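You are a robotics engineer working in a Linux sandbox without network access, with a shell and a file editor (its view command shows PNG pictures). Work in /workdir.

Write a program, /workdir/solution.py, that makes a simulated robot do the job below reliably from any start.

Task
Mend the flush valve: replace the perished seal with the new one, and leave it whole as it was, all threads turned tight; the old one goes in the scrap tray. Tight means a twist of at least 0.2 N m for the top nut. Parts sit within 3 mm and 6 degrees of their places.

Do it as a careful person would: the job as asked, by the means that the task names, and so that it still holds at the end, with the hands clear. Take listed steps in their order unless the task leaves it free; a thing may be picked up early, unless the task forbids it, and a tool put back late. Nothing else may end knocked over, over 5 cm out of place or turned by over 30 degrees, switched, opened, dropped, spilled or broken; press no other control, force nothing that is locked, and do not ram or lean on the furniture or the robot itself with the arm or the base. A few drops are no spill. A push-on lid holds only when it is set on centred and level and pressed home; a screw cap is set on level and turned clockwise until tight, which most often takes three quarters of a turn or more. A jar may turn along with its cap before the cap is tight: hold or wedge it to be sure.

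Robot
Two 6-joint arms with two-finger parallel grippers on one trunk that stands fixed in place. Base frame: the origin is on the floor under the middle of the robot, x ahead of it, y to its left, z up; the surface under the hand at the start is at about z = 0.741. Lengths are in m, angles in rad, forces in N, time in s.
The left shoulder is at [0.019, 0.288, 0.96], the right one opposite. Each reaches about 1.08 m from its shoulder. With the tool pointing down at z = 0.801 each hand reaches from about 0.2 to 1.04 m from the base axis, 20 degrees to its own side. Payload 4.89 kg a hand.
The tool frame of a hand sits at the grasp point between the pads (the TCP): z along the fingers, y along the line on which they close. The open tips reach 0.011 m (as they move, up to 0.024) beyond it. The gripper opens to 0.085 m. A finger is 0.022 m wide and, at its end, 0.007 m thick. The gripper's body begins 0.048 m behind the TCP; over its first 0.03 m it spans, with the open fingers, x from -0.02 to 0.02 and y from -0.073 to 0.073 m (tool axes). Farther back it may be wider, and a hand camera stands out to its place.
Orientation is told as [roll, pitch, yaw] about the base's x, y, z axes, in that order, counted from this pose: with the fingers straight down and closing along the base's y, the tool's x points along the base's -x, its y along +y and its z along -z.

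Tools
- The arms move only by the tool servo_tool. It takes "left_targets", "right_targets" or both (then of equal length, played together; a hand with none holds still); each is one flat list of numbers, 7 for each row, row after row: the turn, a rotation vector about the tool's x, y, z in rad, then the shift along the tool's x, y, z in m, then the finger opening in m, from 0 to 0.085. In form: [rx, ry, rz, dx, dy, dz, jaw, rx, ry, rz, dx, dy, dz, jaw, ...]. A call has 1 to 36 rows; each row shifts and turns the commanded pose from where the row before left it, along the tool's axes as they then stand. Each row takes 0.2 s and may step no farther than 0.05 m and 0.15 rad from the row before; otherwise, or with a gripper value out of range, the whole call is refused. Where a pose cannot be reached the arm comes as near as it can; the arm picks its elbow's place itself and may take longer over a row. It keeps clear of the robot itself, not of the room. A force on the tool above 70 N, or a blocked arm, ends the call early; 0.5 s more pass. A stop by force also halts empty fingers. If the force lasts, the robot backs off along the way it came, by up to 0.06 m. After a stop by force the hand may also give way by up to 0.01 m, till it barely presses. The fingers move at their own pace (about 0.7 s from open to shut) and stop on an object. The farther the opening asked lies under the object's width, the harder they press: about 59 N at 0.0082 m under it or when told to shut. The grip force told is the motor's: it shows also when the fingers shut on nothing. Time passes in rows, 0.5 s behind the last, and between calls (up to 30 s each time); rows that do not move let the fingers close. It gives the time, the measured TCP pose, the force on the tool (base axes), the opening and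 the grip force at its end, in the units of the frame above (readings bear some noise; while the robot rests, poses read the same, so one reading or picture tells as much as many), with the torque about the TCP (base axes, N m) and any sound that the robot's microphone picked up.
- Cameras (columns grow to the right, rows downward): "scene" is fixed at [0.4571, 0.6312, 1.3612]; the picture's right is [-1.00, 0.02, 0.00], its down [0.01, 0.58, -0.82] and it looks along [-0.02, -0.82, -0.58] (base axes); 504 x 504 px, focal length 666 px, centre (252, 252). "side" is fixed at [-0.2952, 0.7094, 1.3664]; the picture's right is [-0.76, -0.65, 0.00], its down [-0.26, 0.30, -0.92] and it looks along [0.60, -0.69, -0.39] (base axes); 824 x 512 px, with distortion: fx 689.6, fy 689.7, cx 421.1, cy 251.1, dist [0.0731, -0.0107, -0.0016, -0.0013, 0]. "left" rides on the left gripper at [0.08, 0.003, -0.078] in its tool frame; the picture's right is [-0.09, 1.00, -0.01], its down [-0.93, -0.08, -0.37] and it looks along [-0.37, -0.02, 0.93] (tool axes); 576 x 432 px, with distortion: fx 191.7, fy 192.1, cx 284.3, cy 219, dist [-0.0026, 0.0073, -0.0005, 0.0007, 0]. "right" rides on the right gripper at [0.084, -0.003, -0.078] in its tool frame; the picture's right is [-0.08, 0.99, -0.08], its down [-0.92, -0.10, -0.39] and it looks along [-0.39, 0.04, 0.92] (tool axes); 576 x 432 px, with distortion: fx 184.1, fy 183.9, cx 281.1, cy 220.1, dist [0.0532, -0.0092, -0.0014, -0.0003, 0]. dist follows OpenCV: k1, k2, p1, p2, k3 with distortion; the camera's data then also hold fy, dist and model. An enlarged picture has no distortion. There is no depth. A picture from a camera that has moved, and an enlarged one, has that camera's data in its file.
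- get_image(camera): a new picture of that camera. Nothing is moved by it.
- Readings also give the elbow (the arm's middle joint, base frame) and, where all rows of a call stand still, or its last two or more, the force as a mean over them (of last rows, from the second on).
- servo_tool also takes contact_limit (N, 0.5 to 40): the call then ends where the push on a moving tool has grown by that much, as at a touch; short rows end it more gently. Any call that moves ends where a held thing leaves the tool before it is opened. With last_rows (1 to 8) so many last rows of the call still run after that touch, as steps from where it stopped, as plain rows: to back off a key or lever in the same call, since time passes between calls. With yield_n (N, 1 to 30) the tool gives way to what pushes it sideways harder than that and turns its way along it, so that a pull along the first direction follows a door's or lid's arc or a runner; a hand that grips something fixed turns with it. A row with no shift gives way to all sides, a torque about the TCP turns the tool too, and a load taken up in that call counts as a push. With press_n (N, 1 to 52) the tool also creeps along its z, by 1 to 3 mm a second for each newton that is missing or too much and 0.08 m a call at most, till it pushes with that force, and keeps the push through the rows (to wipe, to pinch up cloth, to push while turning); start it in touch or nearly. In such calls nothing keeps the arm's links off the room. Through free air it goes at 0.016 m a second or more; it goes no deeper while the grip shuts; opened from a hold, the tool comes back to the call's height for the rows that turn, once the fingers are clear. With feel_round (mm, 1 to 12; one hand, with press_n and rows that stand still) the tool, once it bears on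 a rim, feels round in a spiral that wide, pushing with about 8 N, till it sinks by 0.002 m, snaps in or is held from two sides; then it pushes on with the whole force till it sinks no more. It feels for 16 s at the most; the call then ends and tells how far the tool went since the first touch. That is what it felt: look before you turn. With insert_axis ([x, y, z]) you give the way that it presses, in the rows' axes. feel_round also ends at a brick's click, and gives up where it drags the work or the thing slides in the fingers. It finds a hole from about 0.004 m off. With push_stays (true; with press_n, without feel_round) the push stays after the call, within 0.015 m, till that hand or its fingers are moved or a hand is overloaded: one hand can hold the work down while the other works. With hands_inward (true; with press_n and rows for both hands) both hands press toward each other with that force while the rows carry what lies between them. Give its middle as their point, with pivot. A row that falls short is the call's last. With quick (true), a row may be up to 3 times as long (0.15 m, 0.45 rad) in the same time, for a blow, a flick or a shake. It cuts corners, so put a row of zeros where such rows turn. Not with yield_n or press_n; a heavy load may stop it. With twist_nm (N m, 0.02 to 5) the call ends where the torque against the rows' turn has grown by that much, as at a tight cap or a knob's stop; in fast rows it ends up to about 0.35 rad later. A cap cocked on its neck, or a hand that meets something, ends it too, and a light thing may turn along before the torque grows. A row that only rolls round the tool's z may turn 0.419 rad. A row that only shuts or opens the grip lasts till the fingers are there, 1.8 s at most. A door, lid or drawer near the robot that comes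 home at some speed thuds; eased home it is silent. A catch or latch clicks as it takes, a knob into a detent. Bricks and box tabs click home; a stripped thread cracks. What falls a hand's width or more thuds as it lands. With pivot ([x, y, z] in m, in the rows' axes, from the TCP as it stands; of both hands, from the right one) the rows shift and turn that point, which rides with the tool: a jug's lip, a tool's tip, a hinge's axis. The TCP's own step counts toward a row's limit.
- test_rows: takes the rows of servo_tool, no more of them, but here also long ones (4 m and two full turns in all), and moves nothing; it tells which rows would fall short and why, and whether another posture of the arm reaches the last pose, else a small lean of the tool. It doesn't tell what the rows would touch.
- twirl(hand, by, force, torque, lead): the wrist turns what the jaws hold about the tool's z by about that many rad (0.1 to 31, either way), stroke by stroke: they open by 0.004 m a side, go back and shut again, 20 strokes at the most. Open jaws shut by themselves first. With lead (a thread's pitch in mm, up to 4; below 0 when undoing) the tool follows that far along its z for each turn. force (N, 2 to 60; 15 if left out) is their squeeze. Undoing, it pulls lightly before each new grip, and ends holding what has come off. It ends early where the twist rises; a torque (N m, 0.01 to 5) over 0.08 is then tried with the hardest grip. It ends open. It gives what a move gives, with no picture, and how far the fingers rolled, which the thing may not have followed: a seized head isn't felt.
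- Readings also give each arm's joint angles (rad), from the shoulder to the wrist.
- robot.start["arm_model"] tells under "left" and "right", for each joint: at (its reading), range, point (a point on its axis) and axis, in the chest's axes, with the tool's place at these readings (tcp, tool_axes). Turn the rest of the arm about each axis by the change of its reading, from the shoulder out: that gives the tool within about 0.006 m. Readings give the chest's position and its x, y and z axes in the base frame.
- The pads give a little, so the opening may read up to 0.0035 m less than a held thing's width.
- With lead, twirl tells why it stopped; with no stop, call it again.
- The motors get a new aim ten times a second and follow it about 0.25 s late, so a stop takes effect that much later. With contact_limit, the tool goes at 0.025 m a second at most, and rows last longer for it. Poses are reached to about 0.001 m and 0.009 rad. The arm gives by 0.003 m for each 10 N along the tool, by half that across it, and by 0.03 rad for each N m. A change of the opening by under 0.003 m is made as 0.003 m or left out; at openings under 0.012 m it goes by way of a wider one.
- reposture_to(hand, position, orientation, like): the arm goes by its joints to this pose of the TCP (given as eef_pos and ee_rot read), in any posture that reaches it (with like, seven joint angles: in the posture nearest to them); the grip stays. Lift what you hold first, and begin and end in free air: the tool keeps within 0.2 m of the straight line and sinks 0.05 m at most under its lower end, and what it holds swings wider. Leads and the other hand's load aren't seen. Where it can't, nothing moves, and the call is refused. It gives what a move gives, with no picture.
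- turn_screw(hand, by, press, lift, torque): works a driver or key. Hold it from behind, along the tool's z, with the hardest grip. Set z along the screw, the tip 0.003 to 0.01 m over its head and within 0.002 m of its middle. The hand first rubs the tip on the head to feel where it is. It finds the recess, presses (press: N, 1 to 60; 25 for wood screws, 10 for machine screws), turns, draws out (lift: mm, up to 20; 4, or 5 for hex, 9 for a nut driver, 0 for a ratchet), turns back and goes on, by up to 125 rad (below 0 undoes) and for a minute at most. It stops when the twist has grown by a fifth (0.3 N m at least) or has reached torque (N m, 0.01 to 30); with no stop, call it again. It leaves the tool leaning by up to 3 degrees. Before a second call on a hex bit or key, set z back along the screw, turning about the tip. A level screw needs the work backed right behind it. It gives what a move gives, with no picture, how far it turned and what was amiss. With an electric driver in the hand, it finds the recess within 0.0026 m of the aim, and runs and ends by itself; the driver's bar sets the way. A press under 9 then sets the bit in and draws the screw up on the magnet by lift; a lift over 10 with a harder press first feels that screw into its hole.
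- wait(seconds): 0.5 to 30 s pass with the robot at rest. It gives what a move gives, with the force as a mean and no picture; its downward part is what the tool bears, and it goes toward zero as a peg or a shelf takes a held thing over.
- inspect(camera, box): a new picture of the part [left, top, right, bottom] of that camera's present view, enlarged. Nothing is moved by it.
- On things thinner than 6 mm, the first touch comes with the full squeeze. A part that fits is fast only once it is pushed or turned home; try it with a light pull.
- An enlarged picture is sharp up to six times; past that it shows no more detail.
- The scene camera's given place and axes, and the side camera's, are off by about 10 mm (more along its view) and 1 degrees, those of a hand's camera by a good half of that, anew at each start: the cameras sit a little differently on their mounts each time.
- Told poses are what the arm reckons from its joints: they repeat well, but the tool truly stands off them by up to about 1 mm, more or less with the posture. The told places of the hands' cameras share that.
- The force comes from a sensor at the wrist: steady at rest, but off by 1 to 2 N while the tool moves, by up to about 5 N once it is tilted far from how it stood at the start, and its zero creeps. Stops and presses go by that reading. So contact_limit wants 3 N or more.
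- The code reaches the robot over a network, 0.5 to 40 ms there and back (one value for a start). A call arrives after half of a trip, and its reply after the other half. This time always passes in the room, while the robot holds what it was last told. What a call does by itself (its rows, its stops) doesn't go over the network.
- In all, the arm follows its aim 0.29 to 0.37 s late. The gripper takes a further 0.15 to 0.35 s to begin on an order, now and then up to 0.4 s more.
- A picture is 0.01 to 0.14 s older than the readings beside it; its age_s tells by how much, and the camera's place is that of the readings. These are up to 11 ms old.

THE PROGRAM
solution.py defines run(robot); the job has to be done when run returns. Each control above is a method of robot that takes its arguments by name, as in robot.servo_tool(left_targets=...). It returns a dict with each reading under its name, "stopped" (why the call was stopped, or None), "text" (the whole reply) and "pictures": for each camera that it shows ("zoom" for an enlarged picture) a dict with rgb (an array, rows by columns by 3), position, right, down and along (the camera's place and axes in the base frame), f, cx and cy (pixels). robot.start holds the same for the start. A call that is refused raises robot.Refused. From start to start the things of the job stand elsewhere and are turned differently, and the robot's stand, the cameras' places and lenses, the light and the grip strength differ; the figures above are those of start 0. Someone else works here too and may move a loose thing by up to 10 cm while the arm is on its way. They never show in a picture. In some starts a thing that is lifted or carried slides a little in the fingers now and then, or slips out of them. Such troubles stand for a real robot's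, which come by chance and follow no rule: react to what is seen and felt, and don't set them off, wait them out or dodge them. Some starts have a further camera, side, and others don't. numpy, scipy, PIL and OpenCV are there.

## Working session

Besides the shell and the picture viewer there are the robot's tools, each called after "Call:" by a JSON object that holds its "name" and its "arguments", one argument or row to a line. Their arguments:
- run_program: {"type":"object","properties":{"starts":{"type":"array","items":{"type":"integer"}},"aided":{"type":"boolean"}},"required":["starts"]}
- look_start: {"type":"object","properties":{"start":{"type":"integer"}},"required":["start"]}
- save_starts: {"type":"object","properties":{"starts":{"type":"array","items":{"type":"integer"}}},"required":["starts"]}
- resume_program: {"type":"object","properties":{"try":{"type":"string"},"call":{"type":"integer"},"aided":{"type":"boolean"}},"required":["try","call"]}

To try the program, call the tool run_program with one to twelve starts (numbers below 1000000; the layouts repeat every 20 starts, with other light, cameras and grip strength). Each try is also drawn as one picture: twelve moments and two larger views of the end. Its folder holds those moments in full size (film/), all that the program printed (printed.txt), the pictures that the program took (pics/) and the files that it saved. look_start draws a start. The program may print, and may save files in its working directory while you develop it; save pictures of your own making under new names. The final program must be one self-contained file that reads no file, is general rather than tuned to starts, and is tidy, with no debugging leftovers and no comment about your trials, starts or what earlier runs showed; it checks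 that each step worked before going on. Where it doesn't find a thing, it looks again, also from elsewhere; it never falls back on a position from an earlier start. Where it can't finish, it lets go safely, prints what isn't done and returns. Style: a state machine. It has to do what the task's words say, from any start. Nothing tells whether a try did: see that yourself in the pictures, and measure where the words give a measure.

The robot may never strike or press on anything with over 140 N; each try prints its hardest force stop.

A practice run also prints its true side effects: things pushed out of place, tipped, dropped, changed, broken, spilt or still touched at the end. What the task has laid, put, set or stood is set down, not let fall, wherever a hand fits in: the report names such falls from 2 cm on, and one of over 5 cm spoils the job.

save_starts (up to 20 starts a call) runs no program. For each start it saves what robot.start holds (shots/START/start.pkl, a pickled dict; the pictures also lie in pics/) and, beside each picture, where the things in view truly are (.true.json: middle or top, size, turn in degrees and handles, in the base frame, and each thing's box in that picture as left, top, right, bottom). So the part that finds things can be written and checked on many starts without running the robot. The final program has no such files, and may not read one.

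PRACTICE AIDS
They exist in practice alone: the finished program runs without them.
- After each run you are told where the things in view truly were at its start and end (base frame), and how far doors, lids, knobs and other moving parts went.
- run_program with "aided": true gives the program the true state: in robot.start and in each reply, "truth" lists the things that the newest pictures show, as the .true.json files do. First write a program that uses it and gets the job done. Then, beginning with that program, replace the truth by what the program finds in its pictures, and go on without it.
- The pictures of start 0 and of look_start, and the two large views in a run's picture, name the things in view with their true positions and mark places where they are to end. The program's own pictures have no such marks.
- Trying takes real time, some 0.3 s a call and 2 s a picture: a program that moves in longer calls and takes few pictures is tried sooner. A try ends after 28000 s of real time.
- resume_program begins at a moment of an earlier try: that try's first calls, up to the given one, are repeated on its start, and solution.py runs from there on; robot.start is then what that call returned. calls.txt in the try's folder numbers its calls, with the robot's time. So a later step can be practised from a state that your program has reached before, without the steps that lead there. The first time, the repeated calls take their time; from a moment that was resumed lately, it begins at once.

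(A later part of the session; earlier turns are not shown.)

```bash
cd /workdir && cat src/b_hand.py && cat dev/wrap.py
```

```text
# ---------------------------------------------------------------- hands

WIDE = 0.085                    # the jaws' widest opening
SQUEEZE = 0.012                 # how far under a part's width the jaws are sent
GIVE = 0.35 * MM                # how far the arm gives for each newton
WRIST_OFFSET = 0.133            # how far the wrist stands beside the arm's plane
MAX_ROWS = 36


class Setback(Exception):
    """A step did not work out."""


def attitude(heading, lean):
    """Tool axes for fingers that lean from the vertical towards a heading, camera underneath."""
    return turn(heading * UP) @ turn([0, -lean, 0]) @ np.diag([-1.0, 1.0, -1.0])


def tip_reach(gap):
    """How far the fingertips reach beyond the TCP."""
    return np.sqrt(0.0575 ** 2 - (gap / 2 - 0.0055) ** 2) - 0.033


@dataclass(frozen=True, eq=False)
class Pose:
    point: np.ndarray
    axes: np.ndarray

    @property
    def heading(self):
        return wrap(angle_of(self.axes[:, 1]) - np.pi / 2)

    @property
    def lean(self):
        return np.arcsin(self.axes[:, 2] @ bearing(self.heading))

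    def place(self, points):
        return self.point + points @ self.axes.T

    def shifted(self, shift):
        return Pose(self.point + shift, self.axes)

    def raised(self, height):
        return self.shifted(height * UP)


class Hand:
    """One arm with its gripper and camera.

    `aim` is the commanded pose, `load` the held body in the tool's frame, and `bias` the shift
    from this arm's own reckoning to the frame that both hands share.
    """

    def __init__(self, robot, side):
        self.robot, self.side = robot, side
        self.sign = 1 if side == "left" else -1
        self.shoulder = np.array(robot.start["arm_model"][side]["point"][0])
        self.readings = robot.start
        self.bias, self.mount_error = np.zeros(3), np.zeros(6)
        self.aim = self.first_pose = self.pose
        self.first_view = View(robot.start["pictures"][side])
        self.jaw, self.load, self.tare = WIDE, None, 0.0

    def reading(self, name):
        return np.array(self.readings[f"{self.side}_{name}"], float)

    @property
    def pose(self):
        axes = Rotation.from_euler("xyz", self.reading("ee_rot")).as_matrix() @ attitude(0, 0)
        return Pose(self.reading("eef_pos") + self.bias, axes)

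    @property
    def gap(self):
        return float(self.reading("finger_gap"))

    @property
    def push(self):
        """How hard the hand presses down, in N."""
        steady = f"{self.side}_mean force" in self.readings
        return self.reading("mean force" if steady else "wrist_force")[2] - self.tare

    @property
    def twist(self):
        """How hard the hand twists clockwise, in N m."""
        return self.reading("wrist_torque")[2]

    @property
    def held(self):
        pose = self.pose
        return replace(self.load, foot=pose.place(self.load.foot), axes=pose.axes @ self.load.axes)

    @held.setter
    def held(self, body):
        pose = self.pose
        self.load = replace(body, foot=(body.foot - pose.point) @ pose.axes,
                            axes=pose.axes.T @ body.axes)

    def bringing(self, foot, heading):
        """The pose of this heading that holds the load upright with its foot at a point."""
        axes = attitude(heading, self.pose.lean)
        axes = turn(turn_between(axes @ self.load.axis, UP)) @ axes
        return Pose(foot - axes @ self.load.foot, axes)

    def neutral(self, point):
        """The heading at which the wrist is in the middle of its range."""
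        side = np.arcsin(WRIST_OFFSET / max(apart(point, self.shoulder), 0.2))
        return angle_of(point - self.shoulder) + self.sign * side

    def look(self, points=None, margin=0.01):
        """A new view, enlarged so that it just shows the points if there are any."""
        if points is None:
            picture = self.robot.get_image(camera=self.side)["pictures"][self.side]
        else:
            box = self.frame(np.vstack(points), margin)
            picture = self.robot.inspect(camera=self.side, box=box)["pictures"]["zoom"]
        view = View(picture).corrected(self.mount_error)
        view.origin += self.bias
        return view

    def frame(self, points, margin):
        """The box round some points in the camera's present picture."""
        view, pose = self.first_view.corrected(self.mount_error), self.pose
        carry = pose.axes @ self.first_pose.axes.T
        view.origin = pose.point + carry @ (view.origin - self.first_pose.point)
        view.axes = carry @ view.axes
        pixels, pad = view.project(points), (margin * view.f / view.depth(points))[:, None]
        low = np.clip((pixels - pad).min(0), 0, view.size - 40)
        high = np.clip((pixels + pad).max(0), low + 40, view.size)
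        return [int(edge) for edge in (*low, *high)]

    def fingers_before(self, view, point):
        """Point clouds of the fingers, but for one that a view shows behind a point."""
        half, tip, pose = self.gap / 2, tip_reach(self.gap), self.pose
        sections = (0.0115, 0.009, tip + MM), (0.0115, 0.016, tip - 0.037), (0.02, 0.04, -0.055)
        finger = np.array([[x * width, half + y * thickness, z] for width, thickness, z in sections
                           for x in (-1, 1) for y in (0, 1)])
        beside = unit(view.origin - point) @ pose.axes[:, 1]
        return [pose.place(finger * [1, side, 1]) for side in (-1, 1) if side * beside > -0.5]

    def path(self, goals, step, angle=0.14):
        """Poses in small steps from the aim through the goals, within the wrist's range."""
        poses = [self.aim]
        for goal in goals:
            start = poses[-1]
            before, after = (self.neutral(p.point) + wrap(p.heading - self.neutral(p.point))
                             for p in (start, goal))
            swing, shift = (after - before) * UP, goal.point - start.point
            tip = Rotation.from_matrix((turn(swing) @ start.axes).T @ goal.axes).as_rotvec()
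            rotation = np.linalg.norm(swing + start.axes @ tip)
            count = 1 + int(max(np.linalg.norm(shift) / step, rotation / angle))
            poses += [Pose(start.point + t * shift, turn(t * swing) @ start.axes @ turn(t * tip))
                      for t in np.arange(1, count + 1) / count]
        return poses[1:]

    def targets(self, path):
        rows = [[*Rotation.from_matrix(a.axes.T @ b.axes).as_rotvec(),
                 *(b.point - a.point) @ a.axes, self.jaw] for a, b in zip([self.aim, *path], path)]
        return {f"{self.side}_targets": np.round(rows, 7).ravel().tolist()}

    def reaches(self, *goals):
        reply = self.robot.test_rows(**self.targets(self.path(goals, 0.3, 0.8)))
        return "fall short" not in reply["text"]

    def follow(self, path, rest=0, **limit):
        """Follow a path and rest for some rows. Tells whether the limit ended it early."""
        path = path + path[-1:] * rest
        for first in range(0, len(path), MAX_ROWS):
            stretch = path[first:first + MAX_ROWS]
            self.readings = self.robot.servo_tool(**self.targets(stretch), **limit)
            stopped = self.readings["stopped"]
            self.aim = self.pose if stopped else stretch[-1]
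            if stopped and "asked" not in stopped:
                raise Setback(f"the {self.side} hand was stopped: {stopped}")
            if self.load and not self.grips():
                raise Setback(f"the {self.load.name} left the fingers")
            if stopped:
                return True
        return False

    def move(self, *goals, step=0.04, rest=0):
        self.follow(self.path(goals, step), rest)

    def lift(self, height, step=0.008):
        self.move(self.aim.raised(height), step=step, rest=2)

    def settle(self, goal):
        """Go to a pose close by, making up for what the arm falls short of it."""
        for _ in range(2):
            self.aim = self.pose
            if (np.linalg.norm(self.aim.point - goal.point) < 0.5 * MM
                    and np.abs(self.aim.axes - goal.axes).max() < 0.007):
                return
            self.move(goal, step=0.015, rest=1)

    def feel(self, shift, force=4):
        """Shift the hand gently. Tells whether it touched something on the way."""
        return self.follow(self.path([self.aim.shifted(shift)], 0.005), contact_limit=force)

    def roll(self, angle, about, rise=0.0, rest=0, **limit):
        """Roll the hand clockwise round a line through a point. Tells whether the limit ended it."""
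        count, start = 1 + int(abs(angle) / 0.41), self.aim
        shares = np.arange(1, count + 1) / count
        turns = [turn(t * angle * start.axes[:, 2]) for t in shares]
        return self.follow([Pose(about + matrix @ (start.point - about) + t * rise * UP,
                                 matrix @ start.axes) for t, matrix in zip(shares, turns)],
                           rest, **limit)

    def press(self, force):
        """Press down with about this force on something that does not give way."""
        for _ in range(3):
            if abs(self.push - force) > 3:
                self.lift(np.clip((self.push - force) * GIVE, -0.012, 0.018), step=0.004)

    def set_jaw(self, opening):
        self.jaw = float(np.clip(opening, 0, WIDE))
        self.follow([self.aim])

    def grips(self):
        return self.gap > self.jaw + 0.004

    def shut(self, width):
        """Grip something of this width hard."""
        self.tare += self.push
        self.set_jaw(width - SQUEEZE)
        if abs(self.gap - width) > 0.0035:
            raise Setback(f"the {self.side} fingers shut to {self.gap:.3f} m, not {width:.3f} m")

    def let_go(self, opening):
        self.load = None
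        self.set_jaw(opening)


# ================= dev only: logging (never feeds back into the program)
import time as _time, traceback as _tb, pickle as _pk
_NAMES={'nut':'top nut','housing':'valve housing','tube':'lift tube','bare tube':'lift tube','float':'valve float','old seal':'perished seal','new seal':'new seal','plate':'flush valve base','rod':'flush valve base'}
_H={'nut':.009,'housing':.055,'tube':.034,'bare tube':.034,'old seal':.003,'new seal':.003,'plate':.064,'rod':.064,'float':.019}
class _L:
    f=None; T={}; n=0; seen={}; clock=0
def _log(*a):
    if _L.f is None: _L.f=open('log.txt','w')
    print(*a,file=_L.f); _L.f.flush()
def _v(x,k=1000,d=1): return '['+' '.join('%.*f'%(d,k*a) for a in x)+']'
def _err(b):
    t=_L.T.get(_NAMES[b.name])
    return '' if t is None else 'ERR'+_v(b.at(_H[b.name])-np.array(t['centre']))+' ttilt %s'%t['tilt']
class _Robot:
    def __init__(s,r): s.r=r; s.start=r.start; s.Refused=r.Refused; s.up(r.start)
    def up(s,r):
        out=[]
        for t in r.get('truth',[]) or []:
            _L.T[t['name']]=t
            if 'centre' in t:
                k=(np.array(t['centre']),t.get('yaw',0),t.get('tilt',0)); o=_L.seen.get(t['name'])
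                if o is None or abs(o[0]-k[0]).max()>0.0015 or abs(o[1]-k[1])>2 or abs(o[2]-k[2])>1:
                    _L.seen[t['name']]=k; out.append('{%s %s y%d t%d}'%(t['name'][-7:],_v(k[0],d=0),k[1],k[2]))
        return out
    def __getattr__(s,name):
        def call(**k):
            _L.n+=1
            r=getattr(s.r,name)(**k); ch=s.up(r)
            if name=='servo_tool':
                h='left' if 'left_targets' in k else 'right'; _L.clock=r['clock']
                who=[f.name for f in _tb.extract_stack()[-7:-2] if f.name not in('move','run','_w','follow')][-2:]
                _log(_L.n,h[0],'/'.join(who),'t%.0f'%r['clock'],_v(r[h+'_eef_pos']),'F'+_v(r.get(h+'_mean force',r[h+'_wrist_force']),1),'M%.2f'%r[h+'_wrist_torque'][2],'g%.1f'%(1000*r[h+'_finger_gap']),
                     'TOUCH' if 'was asked' in (r['stopped'] or '') else 'TWIST' if 'amount asked' in (r['stopped'] or '') else r['stopped'] or '',
                     *[l for l in r['text'].split('\n') if not l.startswith(('left','right','chest','clock','taken','stopped'))],*ch)
            elif name=='test_rows':
                if 'every row' not in r['text']: _log(_L.n,'test',r['text'][:150])
            else: _log(_L.n,'pic',k.get('camera'),*ch)
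            return r
        return call
_match0=match
def match(views,bodies,*a,**k):
    m=_match0(views,bodies,*a,**k)
    who=_tb.extract_stack()[-2].name
    if who not in('fit_valve','<genexpr>'): _log('   match',who,m.body.name,'sup %.2f'%m.support,'d'+_v(m.body.foot-bodies[0].foot),'tilt %.1f'%np.degrees(m.body.tilt),_err(m.body))
    _L.matches.append((_L.n,who,[(v.origin,v.axes,v.screens) for v in views],[(b.name,b.foot,b.axes,b.scale) for b in bodies],[(b.name,b.foot,b.axes,b.scale) for b in m.bodies])) if who not in('fit_valve','<genexpr>') else 0
    return m
_L.matches=[]
_see0=see_valve
def see_valve(v,g):
    b=_see0(v,g); _log('   see_valve',b and _v(b.foot)); return b
_cal0=calibrate
def calibrate(s):
    r=_cal0(s)
    for b,m in r: _log('   calib',_v(b.foot),'scale %.4f yaw %.1f'%(b.scale,np.degrees(angle_of(b.axes[:,0]))),_v(m),_err(b))
    if 'valve housing' in _L.T: _log('   true scale',_L.T['valve housing']['size'][2]/.11)
    return r
_tray0=see_tray
def see_tray(v,n):
    p=_tray0(v,n); t=_L.T.get('scrap tray'); _log('   tray',None if p is None else (_v(p),t and 'ERR'+_v((p-t['centre'])[:2]))); return p
_pil0=see_pillars
def see_pillars(v,h):
    b=_pil0(v,h); _log('   pillars %.1f'%np.degrees(angle_of(b.axes[:,0])),_L.T.get('valve housing',{}).get('yaw')); return b
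def _wrapstate(n):
    f=getattr(Job,n)
    def _w(s):
        _log('==',n,'t%.0f'%_L.clock,'real %.0f'%(_time.time()-_L.t0))
        try: return f(s)
        except Exception as e: _log('!! SETBACK',repr(e)); raise
    setattr(Job,n,_w)
for _n in [s.name.lower() for s in State]+['recover','give_up']: _wrapstate(_n)
def run(robot):
    _L.t0=_time.time()
    try: Job(_Robot(robot)).run()
    finally:
        _pk.dump(_L.matches,open('matches.pkl','wb')); _log('== end t%.0f real %.0f'%(_L.clock,_time.time()-_L.t0))
```

```bash
cd /workdir && sed -n 1,400p src/c_job.py
```

```text
# ---------------------------------------------------------------- the bench

@dataclass(frozen=True)
class Kind:
    """How a part is made and how it is held."""
    colour: str
    radius: float
    height: float
    seat: float             # height of its foot over the valve's foot
    width: float            # where the fingers grip it
    opening: float          # of the jaws on their way to it
    lean: float             # of the hand
    hold: float             # height of the held point over its foot
    depth: tuple            # where that point lies in the tool's frame


KINDS = {
    "nut": Kind("red", 0.015, 0.018, 0.118, 0.0295, 0.045, 0.0, 0.003, (0, 0, 0.0237)),
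    "housing": Kind("plain", 0.037, 0.11, 0.008, 0.074, WIDE, 0.58, 0.066, (0, 0, 0)),
    "tube": Kind("green", 0.025, 0.068, 0.028, 0.022, 0.045, 0.58, 0.058, (0, 0, 0.012)),
    "old seal": Kind("plain", 0.028, 0.006, 0.022, 0.055, 0.072, 0.58, 0.003, (0.002, 0, 0.013)),
    "new seal": Kind("blue", 0.028, 0.006, 0.022, 0.055, 0.072, 0.58, 0.003, (0.002, 0, 0.013)),
}
ROD_TOP, ROD_WIDTH = 0.128, 0.008
PITCH = 1.25 * MM / (2 * np.pi)     # of the thread, per radian
TRAY_FLOOR = 0.004
STROKE = 5.2                        # of the wrist, in rad
TIGHT = 0.35                        # N m, with a margin over the 0.2 N m asked for

# Headings in rad, inward from the board's x axis: for handling, watching and from the side.
HANDY, WATCHING, SIDEWAYS = 0.7, 0.85, 1.45

# Looks that calibrate a camera: heading, lean, distance back from the valve, height over it.
CALIBRATION_LOOKS = [(0.85, 0.75, 0.15, 0.21), (0.5, 0.58, 0.03, 0.2), (1.5, 0.58, 0.03, 0.2),
                     (2.1, 0.0, 0.03, 0.2), (-0.7, 0.0, 0.03, 0.2), (0.0, 0.4, 0.07, 0.23)]


class Bench:
    """What is known of the things on the board, and the skills to look at and handle them."""

    def __init__(self, robot):
        self.left, self.right = self.hands = Hand(robot, "left"), Hand(robot, "right")
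        self.base = None            # the valve's plate; its axes are those of the board
        self.parts = {}             # where each part was last seen or left
        self.tray = None
        self.board_view = None

    # -- places

    def site(self, x, y, z=0.0):
        return self.base.foot + self.base.axes @ [x, y, z]

    def heading(self, hand, inward):
        return angle_of(self.base.axes[:, 0]) - hand.sign * inward

    def seated(self, name):
        return replace(self.base, name=name, foot=self.base.at(KINDS[name].seat))

    @property
    def rod_top(self):
        return self.base.at(ROD_TOP)

    def on_rod(self, body):
        return apart(body.foot, self.base.foot) < 0.01 and body.foot[2] < self.rod_top[2]

    def stance(self, hand, target, inward, lean, back, height):
        """A pose that faces a target from some way back, at a height over the board."""
        heading = self.heading(hand, inward)
        point = at_height(target, self.base.foot[2] + height) - back * bearing(heading)
        return Pose(point, attitude(heading, lean))

    def grasp(self, body, heading):
        kind = KINDS[body.name]
        axes = attitude(heading, kind.lean)
        pose = Pose(body.at(kind.hold) - axes @ kind.depth, axes)
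        lowest = pose.place(np.array([0.011, 0, tip_reach(kind.width * body.scale)]))[2]
        return pose.raised(max(0.0, self.ground(body.foot) + MM - lowest))

    def in_tray(self, point):
        return self.tray is not None and apart(point, self.tray) < 0.04

    def ground(self, point):
        """The height of what lies under a point."""
        return min(point[2], self.base.foot[2] + TRAY_FLOOR * self.in_tray(point))

    def obstacles(self, but):
        """Middle of the top and radius of each thing, but for those at one place."""
        things = [(self.base.at(0.136), 0.037), (self.base.at(0.012), 0.07)]
        things += [(body.at(KINDS[name].height), KINDS[name].radius)
                   for name, body in self.parts.items() if not self.holder_of(name)]
        if self.tray is not None:
            things.append((self.tray + 0.025 * UP, 0.07))
        return [(top, radius) for top, radius in things if apart(top, but) > 0.5 * radius]

    def clearance(self, pose, opening, target):
        """How far the hand, as a few balls, keeps from everything but its target."""
        balls = np.array([[0.08, 0, -0.078, 0.025], [0, 0, -0.09, 0.04], [0, 0, -0.17, 0.055]]
                         + [[0, side * y, z, radius] for side in (-1, 1) for y, z, radius in
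                            ((opening / 2, 0.01, 0.014), (opening / 2 + 0.01, -0.03, 0.02))])
        middles = pose.place(balls[:, :3])
        return min((np.maximum(apart(middles, top) - radius, middles[:, 2] - top[2])
                    - balls[:, 3]).min() for top, radius in self.obstacles(target))

    def best_pose(self, hand, name, target, pose_at, inward=HANDY):
        """Of the poses for all headings, a clear one in reach whose heading is near `inward`."""
        ranked = []
        for change in np.arange(-12, 13) * 0.2:
            if abs(inward + change) < 1.75:
                pose = pose_at(self.heading(hand, inward + change))
                clear = self.clearance(pose, KINDS[name].opening, target)
                ranked.append((abs(change) + 200 * max(0.0, 0.012 - clear), pose))
        for _, pose in sorted(ranked, key=lambda item: item[0]):
            if hand.reaches(*self.route(hand, pose)):
                return pose
        raise Setback(f"the {hand.side} hand does not reach the place of the {name}")

    def bare_spot(self, name, wish):
        """A place on the bare board, near a wished one, with room for a part."""
        radius, view = KINDS[name].radius, self.board_view.blurred()
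        spots = grid(self.base.place(np.array([*wish, 0])), 0.12, 0.01)
        pixels = view.project(spots[:, None] + np.vstack([ring(radius / 2), ring(radius + 0.008)]))
        cluttered = np.where(view.holds(pixels), np.maximum(*foreign(view.sample(pixels))), 0.5)
        cost = apart(spots, spots.mean(0)) + 0.3 * cluttered.mean(1)
        for top, size in self.obstacles(np.zeros(3)):
            cost += 5 * np.maximum(0, size + radius + 0.02 - apart(spots, top))
        behind = (self.base.foot - spots) @ self.base.axes[:, 0]
        cost += 5 * np.maximum(0, 0.09 + radius - behind)
        return spots[cost.argmin()]

    # -- moving

    def holder_of(self, name):
        return next((hand for hand in self.hands if hand.load and hand.load.name == name), None)

    def route(self, hand, goal):
        """The way to a goal, over everything that stands on the board."""
        here = hand.aim
        if apart(here.point, goal.point) < 0.006 and np.abs(here.axes - goal.axes).max() < 0.1:
            return [goal]
        droop = hand.pose.point[2] - hand.held.foot[2] if hand.load else 0.0
        cruise = self.rod_top[2] + max(0.055, droop + 0.018)
        return [Pose(at_height(pose.point, cruise), pose.axes)
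                for pose in (here, goal) if pose.point[2] < cruise - 0.002] + [goal]

    def travel(self, hand, goal):
        hand.move(*self.route(hand, goal), rest=2)
        if np.linalg.norm(hand.pose.point - goal.point) > 0.015:
            raise Setback(f"the {hand.side} hand did not get where it was sent")

    def stand_by(self, hand):
        """Take a hand out of the other's way."""
        goal = self.stance(hand, self.site(-0.1, 0.3 * hand.sign), WATCHING, 0.3, 0.0, 0.27)
        if np.linalg.norm(hand.aim.point - goal.point) > 0.02:
            hand.move(*self.route(hand, goal))

    def make_room(self, hand):
        self.stand_by(self.right if hand is self.left else self.left)

    # -- looking

    def view_of(self, hand, body, slack):
        view = hand.look(body.clouds(), slack + 0.006)
        view.screens = [finger for each in self.hands if apart(each.pose.point, body.foot) < 0.05
                        for finger in each.fingers_before(view, body.foot)]
        return view

    def recognise(self, hand, guess, slack=0.012):
        """The part as it stands within some slack of a guess, or None."""
        view = self.view_of(hand, guess, slack)
        found = match([view], [guess], AXES * slack)
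        foot = found.body.foot
        rest = self.seated(guess.name).foot[2] if self.on_rod(found.body) else self.base.foot[2]
        if abs(foot[2] - rest) < 0.0025:
            resting = replace(found.body, foot=at_height(foot, rest))
            found = match([view], [resting], LEVEL * 0.004)
        if found.support < 0.6:
            return None
        return self.centred([view], found.body)

    @staticmethod
    def centred(views, body):
        """The body itself, or the tube's own middle: the float lies loose round it."""
        if body.name != "tube":
            return body
        bare = replace(body, name="bare tube")
        return replace(match(views, [bare], LEVEL * 0.003, rounds=2).body, name="tube")

    def lookouts(self, hand, target):
        """Take the hand to one place after another from which it sees round a target."""
        for look in ((HANDY, 0.3, 0.05, 0.23), (1.5, 0.2, 0.06, 0.28), (0.0, 0.2, 0.04, 0.28),
                     (HANDY, 0.3, 0.15, 0.35)):
            pose = self.stance(hand, target, *look)
            if hand.reaches(*self.route(hand, pose)):
                self.travel(hand, pose)
                yield hand.look()

    def search(self, hand, last):
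        """Find a part that is not where it was last seen."""
        kind = KINDS[last.name]
        rise = 0.8 * kind.height * last.scale * UP
        points = grid(self.base.foot + rise, 0.42, 0.005)
        points = points[(points - self.base.foot) @ self.base.axes[:, 0] < 0.13]
        for target in (last.foot, self.base.foot):
            for view in self.lookouts(hand, target):
                spots = likely_spots(view, kind.colour, points, kind.width / 2, 5)
                guesses = [replace(self.base, name=last.name, foot=spot - rise) for spot in spots]
                if apart(last.foot, self.base.foot) < 0.02:
                    guesses = [self.seated(last.name), last] + guesses
                for guess in guesses:
                    found = self.recognise(hand, guess, 0.02)
                    if found:
                        return replace(found, axes=self.upright(last).axes)
        raise Setback(f"the {last.name} is nowhere to be seen")

    @staticmethod
    def upright(body):
        return body.moved(0, turn_between(body.axis, UP))

    def find_tray(self, hand):
        known = [] if self.tray is None else [self.tray]
        for target in known + [self.site(0, -0.2), self.site(0, 0.2)]:
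            for view in self.lookouts(hand, target):
                found = see_tray(view, target)
                if found is not None and apart(found, self.base.foot) > 0.09:
                    self.tray = found
                    return
        raise Setback("the scrap tray is nowhere to be seen")

    def review_load(self, hand, views):
        """Measure anew how the load lies in the fingers."""
        pose, body = hand.pose, hand.held
        x, y, z = pose.axes.T
        pivot = body.at(KINDS[body.name].hold)
        for slack in (0.004, 0.014):
            found = match(views, [body], [slack * x, 0.002 * y, slack * z],
                          [20 * slack * y, 0.03 * bearing(pose.heading)], pivot)
            if found.support > 0.75:
                break
        if found.support < 0.5:
            raise Setback(f"the {body.name} does not show in the fingers")
        hand.held = self.centred(views, found.body)

    def check_base(self, hand):
        """See that the bare base still sits flat between its battens, and just where."""
        bodies = [self.base, replace(self.base, name="rod")]
        view = hand.look([*bodies[0].clouds(), *bodies[1].clouds()])
        found = match([view], bodies, AXES * 0.003, LEVEL * 0.03)
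        if found.support < 0.6 or found.body.tilt > 0.04:
            raise Setback("the valve's base does not sit flat in its place")

    # -- handling

    def approach(self, hand, name, inward=HANDY):
        """Bring the open fingers round a part, looking again on the way."""
        kind, part = KINDS[name], self.parts[name]
        hover = max(0.04, kind.height - kind.hold + 0.035)
        self.make_room(hand)
        hand.jaw = kind.opening
        for _ in range(4):
            pose = self.best_pose(hand, name, part.foot, partial(self.grasp, part), inward)
            self.travel(hand, pose.raised(hover))
            seen = self.recognise(hand, part)
            part = self.parts[name] = seen or self.search(hand, part)
            if seen:
                break
        else:
            raise Setback(f"the {name} does not show from close by")
        pose = self.grasp(part, pose.heading)
        hand.settle(pose.raised(hover))
        if hand.feel(-hover * UP) and hand.pose.point[2] > pose.point[2] + 0.003:
            raise Setback(f"the fingers met something on their way to the {name}")
        part = self.recognise(hand, part, 0.005)
        if not part:
            raise Setback(f"the {name} is not between the fingers")
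        self.parts[name] = part
        hand.settle(self.grasp(part, pose.heading))

    def pick(self, hand, name, inward=HANDY):
        if not hand.load:
            self.approach(hand, name, inward)
            hand.shut(KINDS[name].width * self.base.scale)
            hand.held = self.parts[name]

    def lift_off(self, hand):
        """Raise the load straight up until it clears the rod."""
        hand.lift(max(0.0, self.rod_top[2] + 0.018 - hand.held.foot[2]), step=0.012)

    def set_down(self, hand, spot, inward=HANDY):
        """Lower the load onto a spot until it, or the fingers, touch, and let go."""
        name = hand.load.name
        pose = self.best_pose(hand, name, spot, partial(hand.bringing, spot), inward)
        self.travel(hand, pose.raised(0.045))
        self.review_load(hand, [self.view_of(hand, hand.held, 0.012)])
        hand.settle(hand.bringing(spot + 0.04 * UP, pose.heading))
        touched = hand.feel(-0.046 * UP)
        tips = hand.pose.place(np.array([0.011, 0, tip_reach(hand.gap)]))
        if not touched or min(hand.held.foot[2], tips[2]) > spot[2] + 0.005:
            raise Setback(f"the {name} did not come down on its spot")
        self.leave(hand, replace(self.upright(hand.held), foot=at_height(hand.held.foot, spot[2])))

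    def leave(self, hand, body):
        """Let go of a part that now stands, and rise until the fingers clear it."""
        kind = KINDS[body.name]
        self.parts[body.name] = body
        hand.let_go(min(kind.opening, hand.gap + 0.012))
        hand.lift(max(0.04, kind.height - kind.hold + 0.035), step=0.02)

    def offer(self, heading):
        """Hold the left hand's load upright just over the rod, as both cameras see it."""
        hand, watcher = self.hands
        if apart(hand.held.foot, self.base.foot) > 0.01:
            self.make_room(hand)
            self.travel(hand, hand.bringing(self.rod_top + 0.018 * UP, heading))
        self.travel(watcher, self.stance(watcher, self.base.foot, WATCHING, 0.75, 0.15, 0.19))
        for _ in range(4):
            rod = replace(self.base, name="rod")
            views = [each.look([*hand.held.clouds(), rod.at(0.09)], 0.016) for each in self.hands]
            for view in views:
                view.screens = hand.fingers_before(view, hand.held.foot)
            self.review_load(hand, views)
            rod = match(views, [rod], LEVEL * 0.0025, screens=hand.held.clouds()).body
            before = hand.held
            hand.settle(hand.bringing(rod.at(ROD_TOP) + 0.008 * UP, heading))
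            if apart(before.foot, rod.foot) < 0.003 and before.tilt < 0.04:
                return views
        raise Setback(f"the {hand.load.name} does not line up with the rod")

    def lower_over_rod(self, hand):
        """Lower the load to its seat; where it rests on something, try again close by."""
        seat = self.seated(hand.load.name)
        start = hand.pose
        for offset in np.vstack([np.zeros(3), ring(1.4 * MM, 6), ring(2.8 * MM, 10)]):
            if offset.any():
                hand.lift(0.003)
                hand.settle(Pose(at_height(start.point + offset, hand.pose.point[2]), start.axes))
            hand.feel((seat.foot[2] - 0.005 - hand.held.foot[2]) * UP, force=6)
            if hand.held.foot[2] < seat.foot[2] + 0.0022:
                return
        raise Setback(f"the {seat.name} does not go down to its seat")

    def slide_seal(self, hand, height, holder=None):
        """Slide the held seal along the rod, which it hugs, until its foot is at a height."""
        sliding = False
        for _ in range(14):
            before = hand.held.foot[2]
            way = height - before
            if abs(way) < 0.002:
                return
            if abs(hand.push) > 58:
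                break
            if holder:
                holder.press(np.clip(8 - hand.push, 25, 58))
            stride = abs(way) - 0.005 if sliding else min(0.008, (64 - abs(hand.push)) * GIVE)
            hand.lift(np.sign(way) * min(abs(way), max(stride, 0.003)), step=0.006)
            sliding = abs(hand.held.foot[2] - before) > 0.6 * max(stride, 0.003)
        raise Setback(f"the {hand.load.name} does not slide along the rod")

    def hold_rod(self, height):
        """Grip the rod from the side with the left hand's fingertips."""
        hand = self.left
        heading = self.heading(hand, SIDEWAYS)
        axes = attitude(heading, 0.85)
        pose = Pose(at_height(self.base.foot, height) - 0.021 * axes[:, 2], axes)
        before = pose.shifted(-0.045 * bearing(heading))
        hand.jaw = 0.022
        self.travel(hand, before)
        hand.settle(before)
        if hand.feel(pose.point - before.point, force=6):
            raise Setback("the fingers met something on their way to the rod")
        hand.settle(pose)
        hand.shut(ROD_WIDTH * self.base.scale)

    def release_rod(self):
        hand = self.left
        if hand.grips():
            hand.press(0)
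        hand.let_go(0.022)
        hand.move(hand.aim.shifted(-0.045 * bearing(hand.aim.heading)), step=0.02)

    def nut_is_on(self, hand):
        """Tell whether the valve hangs on the gripped nut when that is raised a little."""
        hand.lift(0.003)
        hangs = hand.push < -1.0
        if not hangs:
            hand.lift(0.003)
            hangs = hand.push < -1.0
            hand.lift(-0.003)
        hand.move(hand.aim.raised(-0.003))
        return hangs

    def regrip_nut(self, hand, roll):
        """Open, roll the wrist to this far clockwise of its middle and grip the nut again."""
        nut = replace(self.seated("nut"), foot=at_height(self.base.foot, self.parts["nut"].foot[2]))
        heading = hand.neutral(nut.foot) - roll
        hand.let_go(0.04)
        hand.roll(wrap(hand.aim.heading - hand.neutral(nut.foot)) + roll, hand.aim.point)
        hand.settle(self.grasp(nut, heading))
        hand.shut(KINDS["nut"].width * nut.scale)
```

```bash
cd /workdir && sed -n 401,720p src/c_job.py; ls runs
```

```text
    def turn_nut(self, hand, angle, **limit):
        """Turn the gripped nut clockwise, following its thread. Tells whether the limit ended it."""
        middle = hand.neutral(self.base.foot)
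        before = wrap(hand.pose.heading - middle)
        axis = hand.aim.place(hand.load.foot) if hand.load else hand.aim.point
        stopped = hand.roll(angle, axis, -PITCH * angle, **limit)
        turned = before - wrap(hand.pose.heading - middle)
        self.parts["nut"] = self.parts["nut"].moved(-PITCH * turned * UP)
        return stopped


# ---------------------------------------------------------------- the job

class State(Enum):
    """The steps of the job in their order; each has a method of its name."""
    FIND_VALVE = "find the valve"
    MEASURE_VALVE = "measure the valve"
    SURVEY_BOARD = "find the new seal and the scrap tray"
    UNSCREW_NUT = "unscrew the nut"
    PARK_NUT = "set the nut aside"
    PARK_HOUSING = "take off the housing"
    PARK_TUBE = "take off the tube and the float"
    PULL_SEAL = "pull off the old seal"
    SCRAP_SEAL = "put the old seal in the scrap tray"
    FIT_SEAL = "fit the new seal"
    FIT_TUBE = "put back the tube and the float"
    FIT_HOUSING = "put back the housing"
    START_NUT = "start the nut on its thread"
    TIGHTEN_NUT = "tighten the nut"
    INSPECT = "inspect the work"


class Job(Bench):
    """The state machine: a state that meets a setback is tried again from a safe pose."""

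    ATTEMPTS = 5

    def __init__(self, robot):
        super().__init__(robot)
        self.refused = robot.Refused
        self.pillar_yaw = 0.0

    def run(self):
        states, setbacks = list(State), 0
        while states and setbacks < self.ATTEMPTS:
            try:
                if setbacks:
                    self.recover()
                getattr(self, states[0].name.lower())()
            except (Setback, self.refused) as setback:
                print(f"Setback while trying to {states[0].value}: {setback}")
                setbacks += 1
            else:
                states, setbacks = states[1:], 0
        if states:
            self.give_up()
            print("Not done: " + "; ".join(state.value for state in states))
        else:
            print("The valve is mended and the old seal is in the scrap tray.")

    def recover(self):
        """Take the strain off, note what was lost and draw empty hands back."""
        for hand in reversed(self.hands):
            load, hand.load = hand.load, None
            hand.follow([hand.aim], rest=3)
            hand.load = load
            if load and not hand.grips():
                self.parts[load.name] = self.upright(hand.held)
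                hand.load = None
            if hand.load and self.on_rod(hand.held):
                hand.press(0)
        if self.left.aim.lean > 0.8 and not self.left.load:
            self.release_rod()
        for hand in self.hands:
            if self.base and not hand.load:
                hand.let_go(hand.gap + 0.02)
                hand.aim = hand.pose
                self.stand_by(hand)

    def give_up(self):
        """Set down what is held and take the hands clear, as far as that goes."""
        with suppress(Setback, self.refused):
            self.recover()
        for hand in self.hands:
            with suppress(Setback, self.refused):
                if hand.load and not self.on_rod(hand.held):
                    spot = self.bare_spot(hand.load.name, (-0.13, 0.0))
                    self.travel(hand, hand.bringing(spot + 0.05 * UP, self.heading(hand, HANDY)))
                if hand.load:
                    hand.feel((self.base.foot[2] - 0.02 - hand.held.foot[2]) * UP)
                    self.leave(hand, hand.held)
                    self.stand_by(hand)

    # -- finding

    def find_valve(self):
        for point in (None, (0.45, 0.15), (0.65, 0.15), (0.35, 0.3)):
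            for hand in self.hands:
                view = hand.first_view
                if point:
                    place = np.array([point[0], point[1] * hand.sign, TABLE_Z + 0.36])
                    hand.move(Pose(place, attitude(-0.5 * hand.sign, 0.2)), rest=2)
                    view = hand.look()
                for spot in valve_spots(view)[:2]:
                    close = hand.look([spot, spot + 0.14 * UP], 0.09)
                    plate = see_valve(close, spot)
                    if plate:
                        foot = close.cast(close.project(plate.foot), spot[2])
                        self.base = replace(self.upright(plate), foot=foot)
                        return
        raise Setback("the valve is nowhere to be seen")

    def measure_valve(self):
        """Look at the valve from several sides; that gives its size and the cameras' errors."""
        sightings = {hand: self.sightings_of(hand) for hand in reversed(self.hands)}
        results = calibrate([sightings[hand] for hand in self.hands])
        (base, mount_error), (other, _) = results
        if np.linalg.norm(base.foot - other.foot) > 0.006 or abs(base.scale - 1) > 0.15:
            raise Setback("the two cameras disagree about the valve")
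        views = [view.corrected(mount_error) for view, _ in sightings[self.left]]
        self.base = base
        for hand, (plate, mount_error) in zip(self.hands, results):
            hand.mount_error, hand.bias = mount_error, base.foot - plate.foot
            hand.aim = hand.pose
        self.parts = {name: self.seated(name) for name in KINDS if name != "new seal"}
        self.parts["nut"] = match(views, [self.parts["nut"]], [0.005 * UP]).body
        self.parts["housing"] = see_pillars(views, self.parts["housing"])
        self.pillar_yaw = angle_of(self.parts["housing"].axes[:, 0])

    def sightings_of(self, hand):
        self.make_room(hand)
        sights, foot = [], self.base.foot
        for look in CALIBRATION_LOOKS:
            pose = self.stance(hand, foot, *look)
            wrist = pose.place(-0.24 * UP)
            excess = max(0.0, apart(wrist, hand.shoulder) - 0.84)
            pose = pose.shifted(excess * bearing(angle_of(hand.shoulder - wrist)))
            if len(sights) < 5 and hand.reaches(pose):
                self.travel(hand, pose)
                view = hand.look([foot + ring(0.065), foot + ring(0.03) + 0.13 * UP], 0.025)
                plate = see_valve(view, foot)
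                if plate:
                    sights.append((view, plate))
        if len(sights) < 4:
            raise Setback(f"the {hand.side} camera does not show the valve well")
        return sights

    def survey_board(self):
        self.stand_by(self.left)
        self.find_tray(self.right)
        self.stand_by(self.right)
        self.board_view = self.left.look()
        guess = replace(self.base, name="new seal", foot=2 * self.base.foot - self.tray)
        self.parts["new seal"] = self.search(self.left, guess)

    # -- stripping

    def unscrew_nut(self):
        hand, nut = self.left, self.parts["nut"]
        self.approach(hand, "nut", self.heading(hand, 0) - hand.neutral(nut.foot))
        for _ in range(14):
            self.regrip_nut(hand, STROKE / 2)
            self.turn_nut(hand, -STROKE)
            if not self.nut_is_on(hand):
                hand.held = self.parts["nut"]
                return
        raise Setback("the nut does not come off")

    def park(self, name, wish):
        hand = self.left
        self.pick(hand, name)
        self.lift_off(hand)
        if name == "nut":
            hand.roll(wrap(hand.aim.heading - hand.neutral(hand.aim.point)), hand.aim.point)
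        self.set_down(hand, self.bare_spot(name, wish))
        self.parts[name] = self.recognise(hand, self.parts[name]) or self.search(hand, self.parts[name])

    def park_nut(self):
        self.park("nut", (-0.12, -0.13))

    def park_housing(self):
        self.park("housing", (-0.14, 0.0))

    def park_tube(self):
        self.park("tube", (-0.135, 0.16))

    def pull_seal(self):
        """The base lies loose, so the left hand holds the rod down: over the seal, then under it."""
        hand, top = self.right, self.rod_top[2]
        self.pick(hand, "old seal", SIDEWAYS)
        for hold, height in ((top - 0.014, top - 0.034),
                             (self.seated("old seal").foot[2] + 0.014, top + 0.012)):
            if self.on_rod(hand.held) and hand.held.foot[2] < height - 0.004:
                self.hold_rod(hold)
                self.slide_seal(hand, height, holder=self.left)
                hand.press(0)
                self.release_rod()
        self.travel(self.left, self.stance(self.left, self.base.foot, 1.0, 0.6, 0.12, 0.19))
        self.check_base(self.left)

    def scrap_seal(self):
        hand = self.right
        self.make_room(hand)
        self.pick(hand, "old seal")
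        self.find_tray(hand)
        self.set_down(hand, self.tray + TRAY_FLOOR * UP)
        self.check_scrap()

    def check_scrap(self):
        hand, seal = self.right, self.parts["old seal"]
        self.find_tray(hand)
        seal = self.parts["old seal"] = self.recognise(hand, seal, 0.02) or self.search(hand, seal)
        if not self.in_tray(seal.foot):
            raise Setback("the old seal does not lie in the tray")

    # -- building up

    def check_seated(self, name):
        """See with both cameras that a part sits in its place."""
        part, seat = self.parts[name], self.seated(name)
        views = [self.view_of(hand, part, 0.01) for hand in self.hands]
        found = match(views, [part], AXES * 0.006, LEVEL * 0.05)
        self.parts[name] = self.upright(self.centred(views, found.body))
        off = np.linalg.norm(self.parts[name].foot - seat.foot)
        if found.support < 0.5 or off > 0.0028 or found.body.tilt > 0.07:
            raise Setback(f"the {name} does not sit in its place")
        return views

    def fit_seal(self):
        hand, seat = self.left, self.seated("new seal")
        self.pick(hand, "new seal")
        if not self.on_rod(hand.held):
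            self.offer(self.heading(hand, HANDY))
            hand.tare += hand.push
            hand.feel(-0.012 * UP)
        self.slide_seal(hand, seat.foot[2] + 0.002)
        hand.feel(-0.012 * UP, force=10)
        hand.press(0)
        self.leave(hand, self.upright(hand.held))
        self.check_seated("new seal")

    def fit_tube(self):
        hand = self.left
        self.pick(hand, "tube")
        self.lift_off(hand)
        self.offer(self.heading(hand, HANDY))
        self.lower_over_rod(hand)
        self.leave(hand, self.upright(hand.held))
        self.check_seated("tube")

    def pillars_off(self, housing):
        return wrap(angle_of(housing.axes[:, 0]) - self.pillar_yaw, np.pi / 2)

    def fit_housing(self):
        hand = self.left
        self.pick(hand, "housing")
        self.lift_off(hand)
        for _ in range(2):
            views = self.offer(hand.pose.heading - self.pillars_off(hand.held))
            hand.held = see_pillars([self.view_of(self.right, hand.held, 0.004)], hand.held)
            if abs(self.pillars_off(hand.held)) < 0.04:
                break
        self.lower_over_rod(hand)
        self.leave(hand, self.upright(hand.held))
        views = self.check_seated("housing")
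        self.parts["housing"] = see_pillars(views, self.parts["housing"])
        if abs(self.pillars_off(self.parts["housing"])) > 0.09:
            raise Setback("the housing is not turned as it was")

    def start_nut(self):
        hand = self.left
        self.pick(hand, "nut")
        self.lift_off(hand)
        self.offer(self.heading(hand, HANDY))
        self.make_room(hand)
        back = wrap(hand.aim.heading - hand.neutral(self.base.foot)) - STROKE / 2
        hand.roll(back, hand.aim.place(hand.load.foot))
        hand.tare += hand.push
        if not hand.feel(-0.016 * UP):
            raise Setback("the nut did not meet the rod")
        hand.lift(-0.0015)
        self.parts["nut"] = hand.held
        self.turn_nut(hand, STROKE, twist_nm=0.15)
        if not self.nut_is_on(hand):
            raise Setback("the nut did not take the thread")
        hand.load = None

    def tighten_nut(self):
        hand = self.left
        if apart(hand.pose.point, self.base.foot) > 0.01:
            self.approach(hand, "nut", self.heading(hand, 0) - hand.neutral(self.base.foot))
        for _ in range(14):
            self.regrip_nut(hand, -STROKE / 2)
            slack = hand.twist
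            if self.turn_nut(hand, STROKE - 0.3, twist_nm=0.1):
                for _ in range(10):
                    self.turn_nut(hand, 0.05, rest=1)
                    if hand.twist - slack > TIGHT:
                        self.leave(hand, self.seated("nut"))
                        return
        raise Setback("the nut does not come tight")

    def inspect(self):
        self.travel(self.right, self.stance(self.right, self.base.foot, WATCHING, 0.75, 0.15, 0.19))
        self.check_seated("nut")
        self.stand_by(self.left)
        self.check_scrap()
        self.stand_by(self.right)


def run(robot):
    Job(robot).run()
002_start2
003_start2
004_start2
005_start2
006_start2
007_start2
008_start2
009_start2
010_start2
012_start1
012_start2
013_start0
013_start1
013_start2
```

```bash
cd /workdir && cat lg.py; grep -n '==' runs/013_start2/log.txt | head -20; python lg.py 013_start2 78 135 | cut -c1-170
```

```text
import sys,glob,re
# lg.py RUNGLOB a b [regex]   (capped at 60 lines of 150 chars)
run=sorted(glob.glob('/workdir/runs/%s'%sys.argv[1]))[-1]; a,b=int(sys.argv[2]),int(sys.argv[3]); n=0; out=[]
for l in open(run+'/log.txt').read().split('\n'):
    m=re.match(r'(\d+) ',l)
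    if m: n=int(m.group(1))
    if a<=n<=b and 'genexpr' not in l and (len(sys.argv)<5 or re.search(sys.argv[4],l)): out.append((('' if m else '(%d)'%n)+re.sub(r'(?<=[ \[-])0\.','.',re.sub(' +',' ',l)))[:150])
print('\n'.join(out[:60])); print('...%d more'%(len(out)-60)) if len(out)>60 else 0
1:== find_valve t0 real 0
31:== measure_valve t0 real 2
396:== survey_board t42 real 59
407:== unscrew_nut t51 real 71
464:== park_nut t133 real 345
478:== park_housing t147 real 377
504:== park_tube t172 real 422
527:== recover t190 real 463
531:== park_tube t194 real 472
535:== recover t198 real 489
539:== park_tube t202 real 499
543:== recover t206 real 511
547:== park_tube t209 real 523
551:== recover t213 real 535
555:== park_tube t216 real 545
559:== give_up t220 real 558
560:== recover t220 real 558
565:== end t227 real 582
78 l let_go/set_jaw t97 [530.7 14.1 898.2] F[.2 -.4 -.5] M0.00 g40.0 
79 l regrip_nut/roll t100 [530.7 14.5 898.3] F[.3 -.9 .1] M0.00 g40.0 
80 l shut/set_jaw t101 [530.6 14.4 898.6] F[.0 -.5 .6] M-.01 g29.1 
81 l turn_nut/roll t105 [530.8 14.6 899.8] F[1.2 -.8 -.7] M-.03 g29.1 {top nut [530 14 881] y107 t0}
82 l nut_is_on/lift t106 [530.6 14.5 901.7] F[-.3 -.5 -3.2] M0.00 g29.1 {ft tube [530 14 814] y-86 t0} {e float [530 14 799] y-86 t0} {housing [530 15
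83 l unscrew_nut/nut_is_on t107 [530.6 14.4 899.6] F[.0 .0 -.5] M-.01 g29.1 {ft tube [531 14 812] y-86 t0} {e float [531 14 797] y-86 t0} {housing [53
84 l let_go/set_jaw t108 [530.6 14.4 899.7] F[.2 -.2 -.1] M0.00 g39.7 
85 l regrip_nut/roll t111 [531.0 14.2 899.2] F[.6 -.4 .2] M-.01 g40.0 
86 l shut/set_jaw t112 [530.7 14.4 899.6] F[.9 -.5 .1] M0.01 g28.8 
87 l turn_nut/roll t116 [530.7 14.3 900.8] F[.8 -1.2 -.5] M-.01 g28.8 {top nut [530 14 882] y45 t0}
88 l nut_is_on/lift t117 [530.7 14.5 902.8] F[.1 -.5 -3.5] M0.00 g28.8 {ft tube [531 14 814] y-86 t0} {e float [531 14 799] y-86 t0} {housing [531 15 
89 l unscrew_nut/nut_is_on t118 [531.0 14.4 900.8] F[.2 .2 -.6] M-.01 g28.8 {ft tube [531 14 812] y-86 t0} {e float [531 14 797] y-86 t0} {housing [53
90 l let_go/set_jaw t119 [531.0 14.3 900.8] F[.2 -.0 -.3] M0.00 g39.7 
91 l regrip_nut/roll t122 [531.1 14.3 901.1] F[.2 -.5 .3] M-.01 g39.7 
92 l regrip_nut/settle t123 [530.2 14.9 900.1] F[.2 -.5 .7] M0.00 g39.7 
93 l regrip_nut/settle t124 [530.9 14.6 899.9] F[.3 -.6 -.2] M-.01 g39.7 
94 l shut/set_jaw t126 [531.0 14.7 900.0] F[.4 -.4 -.1] M-.01 g29.1 
95 l turn_nut/roll t129 [531.0 14.1 901.2] F[.2 -.5 .0] M0.00 g29.1 {top nut [531 14 884] y-17 t1}
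96 l nut_is_on/lift t130 [530.9 13.6 904.4] F[.2 -.1 .1] M-.02 g29.1 {top nut [531 14 887] y-17 t1}
97 l nut_is_on/lift t131 [530.9 13.7 907.7] F[-.1 -.2 -.5] M-.01 g29.1 {top nut [531 14 890] y-17 t1}
98 l nut_is_on/lift t132 [531.2 13.8 904.3] F[.0 -.8 .2] M0.00 g29.1 {top nut [531 14 887] y-17 t1}
99 l unscrew_nut/nut_is_on t133 [531.0 13.9 901.0] F[.1 .1 -.9] M0.00 g29.1 {top nut [531 14 883] y-17 t0}
(99)== park_nut t133 real 345
100 l lift_off/lift t134 [530.8 14.2 923.2] F[-.1 -.3 .1] M-.01 g29.1 {top nut [530 14 906] y-17 t0}
101 l park/roll t136 [530.9 14.2 922.9] F[.1 -.4 .3] M-.01 g29.1 {top nut [531 14 905] y-166 t1}
103 l set_down/travel t139 [416.9 -122.3 822.0] F[.8 -.9 -.7] M0.01 g29.1 {top nut [417 -122 804] y-174 t0}
104 pic left
(104) match review_load nut sup 1.00 d[1.5 -.8 -.5] tilt .4 ERR[1.2 -1.3 .1] ttilt 0
105 l set_down/settle t140 [416.1 -121.9 816.5] F[.1 -.2 .0] M0.01 g29.1 {top nut [416 -122 799] y-174 t0}
106 l set_down/settle t141 [415.0 -120.7 817.6] F[.2 -.6 -.2] M-.01 g29.1 
107 l set_down/feel t144 [415.2 -120.3 776.6] F[.3 -.3 1.5] M0.00 g29.1 TOUCH {top nut [415 -120 759] y-174 t0}
108 l let_go/set_jaw t145 [415.2 -120.3 776.6] F[.4 -.2 .9] M0.00 g40.6 
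109 l leave/lift t147 [415.0 -120.0 826.9] F[.1 -.6 .3] M-.01 g40.6 
110 pic left
(110) match recognise nut sup 1.00 d[-.1 .2 -.5] tilt .0 ERR[1.3 -1.0 -.4] ttilt 0
(110) match recognise nut sup 1.00 d[-.2 .2 .0] tilt .0 ERR[1.1 -.9 .0] ttilt 0
(110)== park_housing t147 real 377
112 l approach/travel t150 [530.9 13.8 903.8] F[.4 -1.6 1.9] M0.10 g84.8 
113 pic left
(113) match recognise housing sup .90 d[1.3 -.4 -.4] tilt .0 ERR[1.1 -1.1 -.2] ttilt 0
(113) match recognise housing sup .88 d[-.2 .1 .0] tilt .0 ERR[1.0 -1.0 .2] ttilt 0
114 l approach/settle t151 [530.8 14.1 902.9] F[.2 -1.4 1.8] M0.09 g84.8 
115 l approach/settle t152 [532.5 14.1 903.9] F[.6 -1.2 1.0] M0.06 g84.8 
116 l approach/feel t155 [532.5 13.9 824.9] F[.2 -1.5 1.6] M0.09 g84.8 
117 pic left
(117) match recognise housing sup .82 d[.6 -.6 -.9] tilt .0 ERR[1.5 -1.5 -.7] ttilt 0
(117) match recognise housing sup .68 d[-.4 .3 .0] tilt .0 ERR[1.1 -1.2 .2] ttilt 0
118 l approach/settle t156 [532.5 13.9 825.0] F[.1 -1.7 1.4] M0.11 g84.8 
119 l approach/settle t157 [532.1 13.6 823.9] F[.1 -1.3 2.1] M0.10 g84.8 
120 l shut/set_jaw t159 [532.0 13.6 824.2] F[-.1 -1.2 2.4] M0.08 g73.6 
121 l lift_off/lift t162 [530.7 14.1 962.1] F[.1 -1.7 .5] M0.09 g73.6 {housing [530 15 951] y-87 t0}
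123 l set_down/travel t165 [389.9 7.7 860.8] F[.3 -1.9 1.1] M0.10 g73.6 {housing [389 9 850] y-87 t0}
124 pic left
(124) match review_load housing sup .87 d[.1 -.4 -.5] tilt 1.1 ERR[.3 -1.0 -.7] ttilt 0
125 l set_down/settle t166 [390.7 7.0 856.4] F[.6 -1.1 1.0] M0.05 g73.6 {housing [389 8 845] y-87 t1}
126 l set_down/settle t167 [391.8 6.5 856.3] F[.3 -1.6 .3] M0.09 g73.6 
127 l set_down/feel t169 [392.2 5.8 816.5] F[.3 -1.7 1.4] M0.09 g73.6 TOUCH {housing [391 7 806] y-87 t1}
128 l let_go/set_jaw t170 [391.2 6.6 816.4] F[.1 -1.5 1.8] M0.08 g85.1 
129 l leave/lift t172 [391.6 6.2 895.5] F[.2 -1.4 1.3] M0.06 g85.1 
130 pic left
...10 more
```

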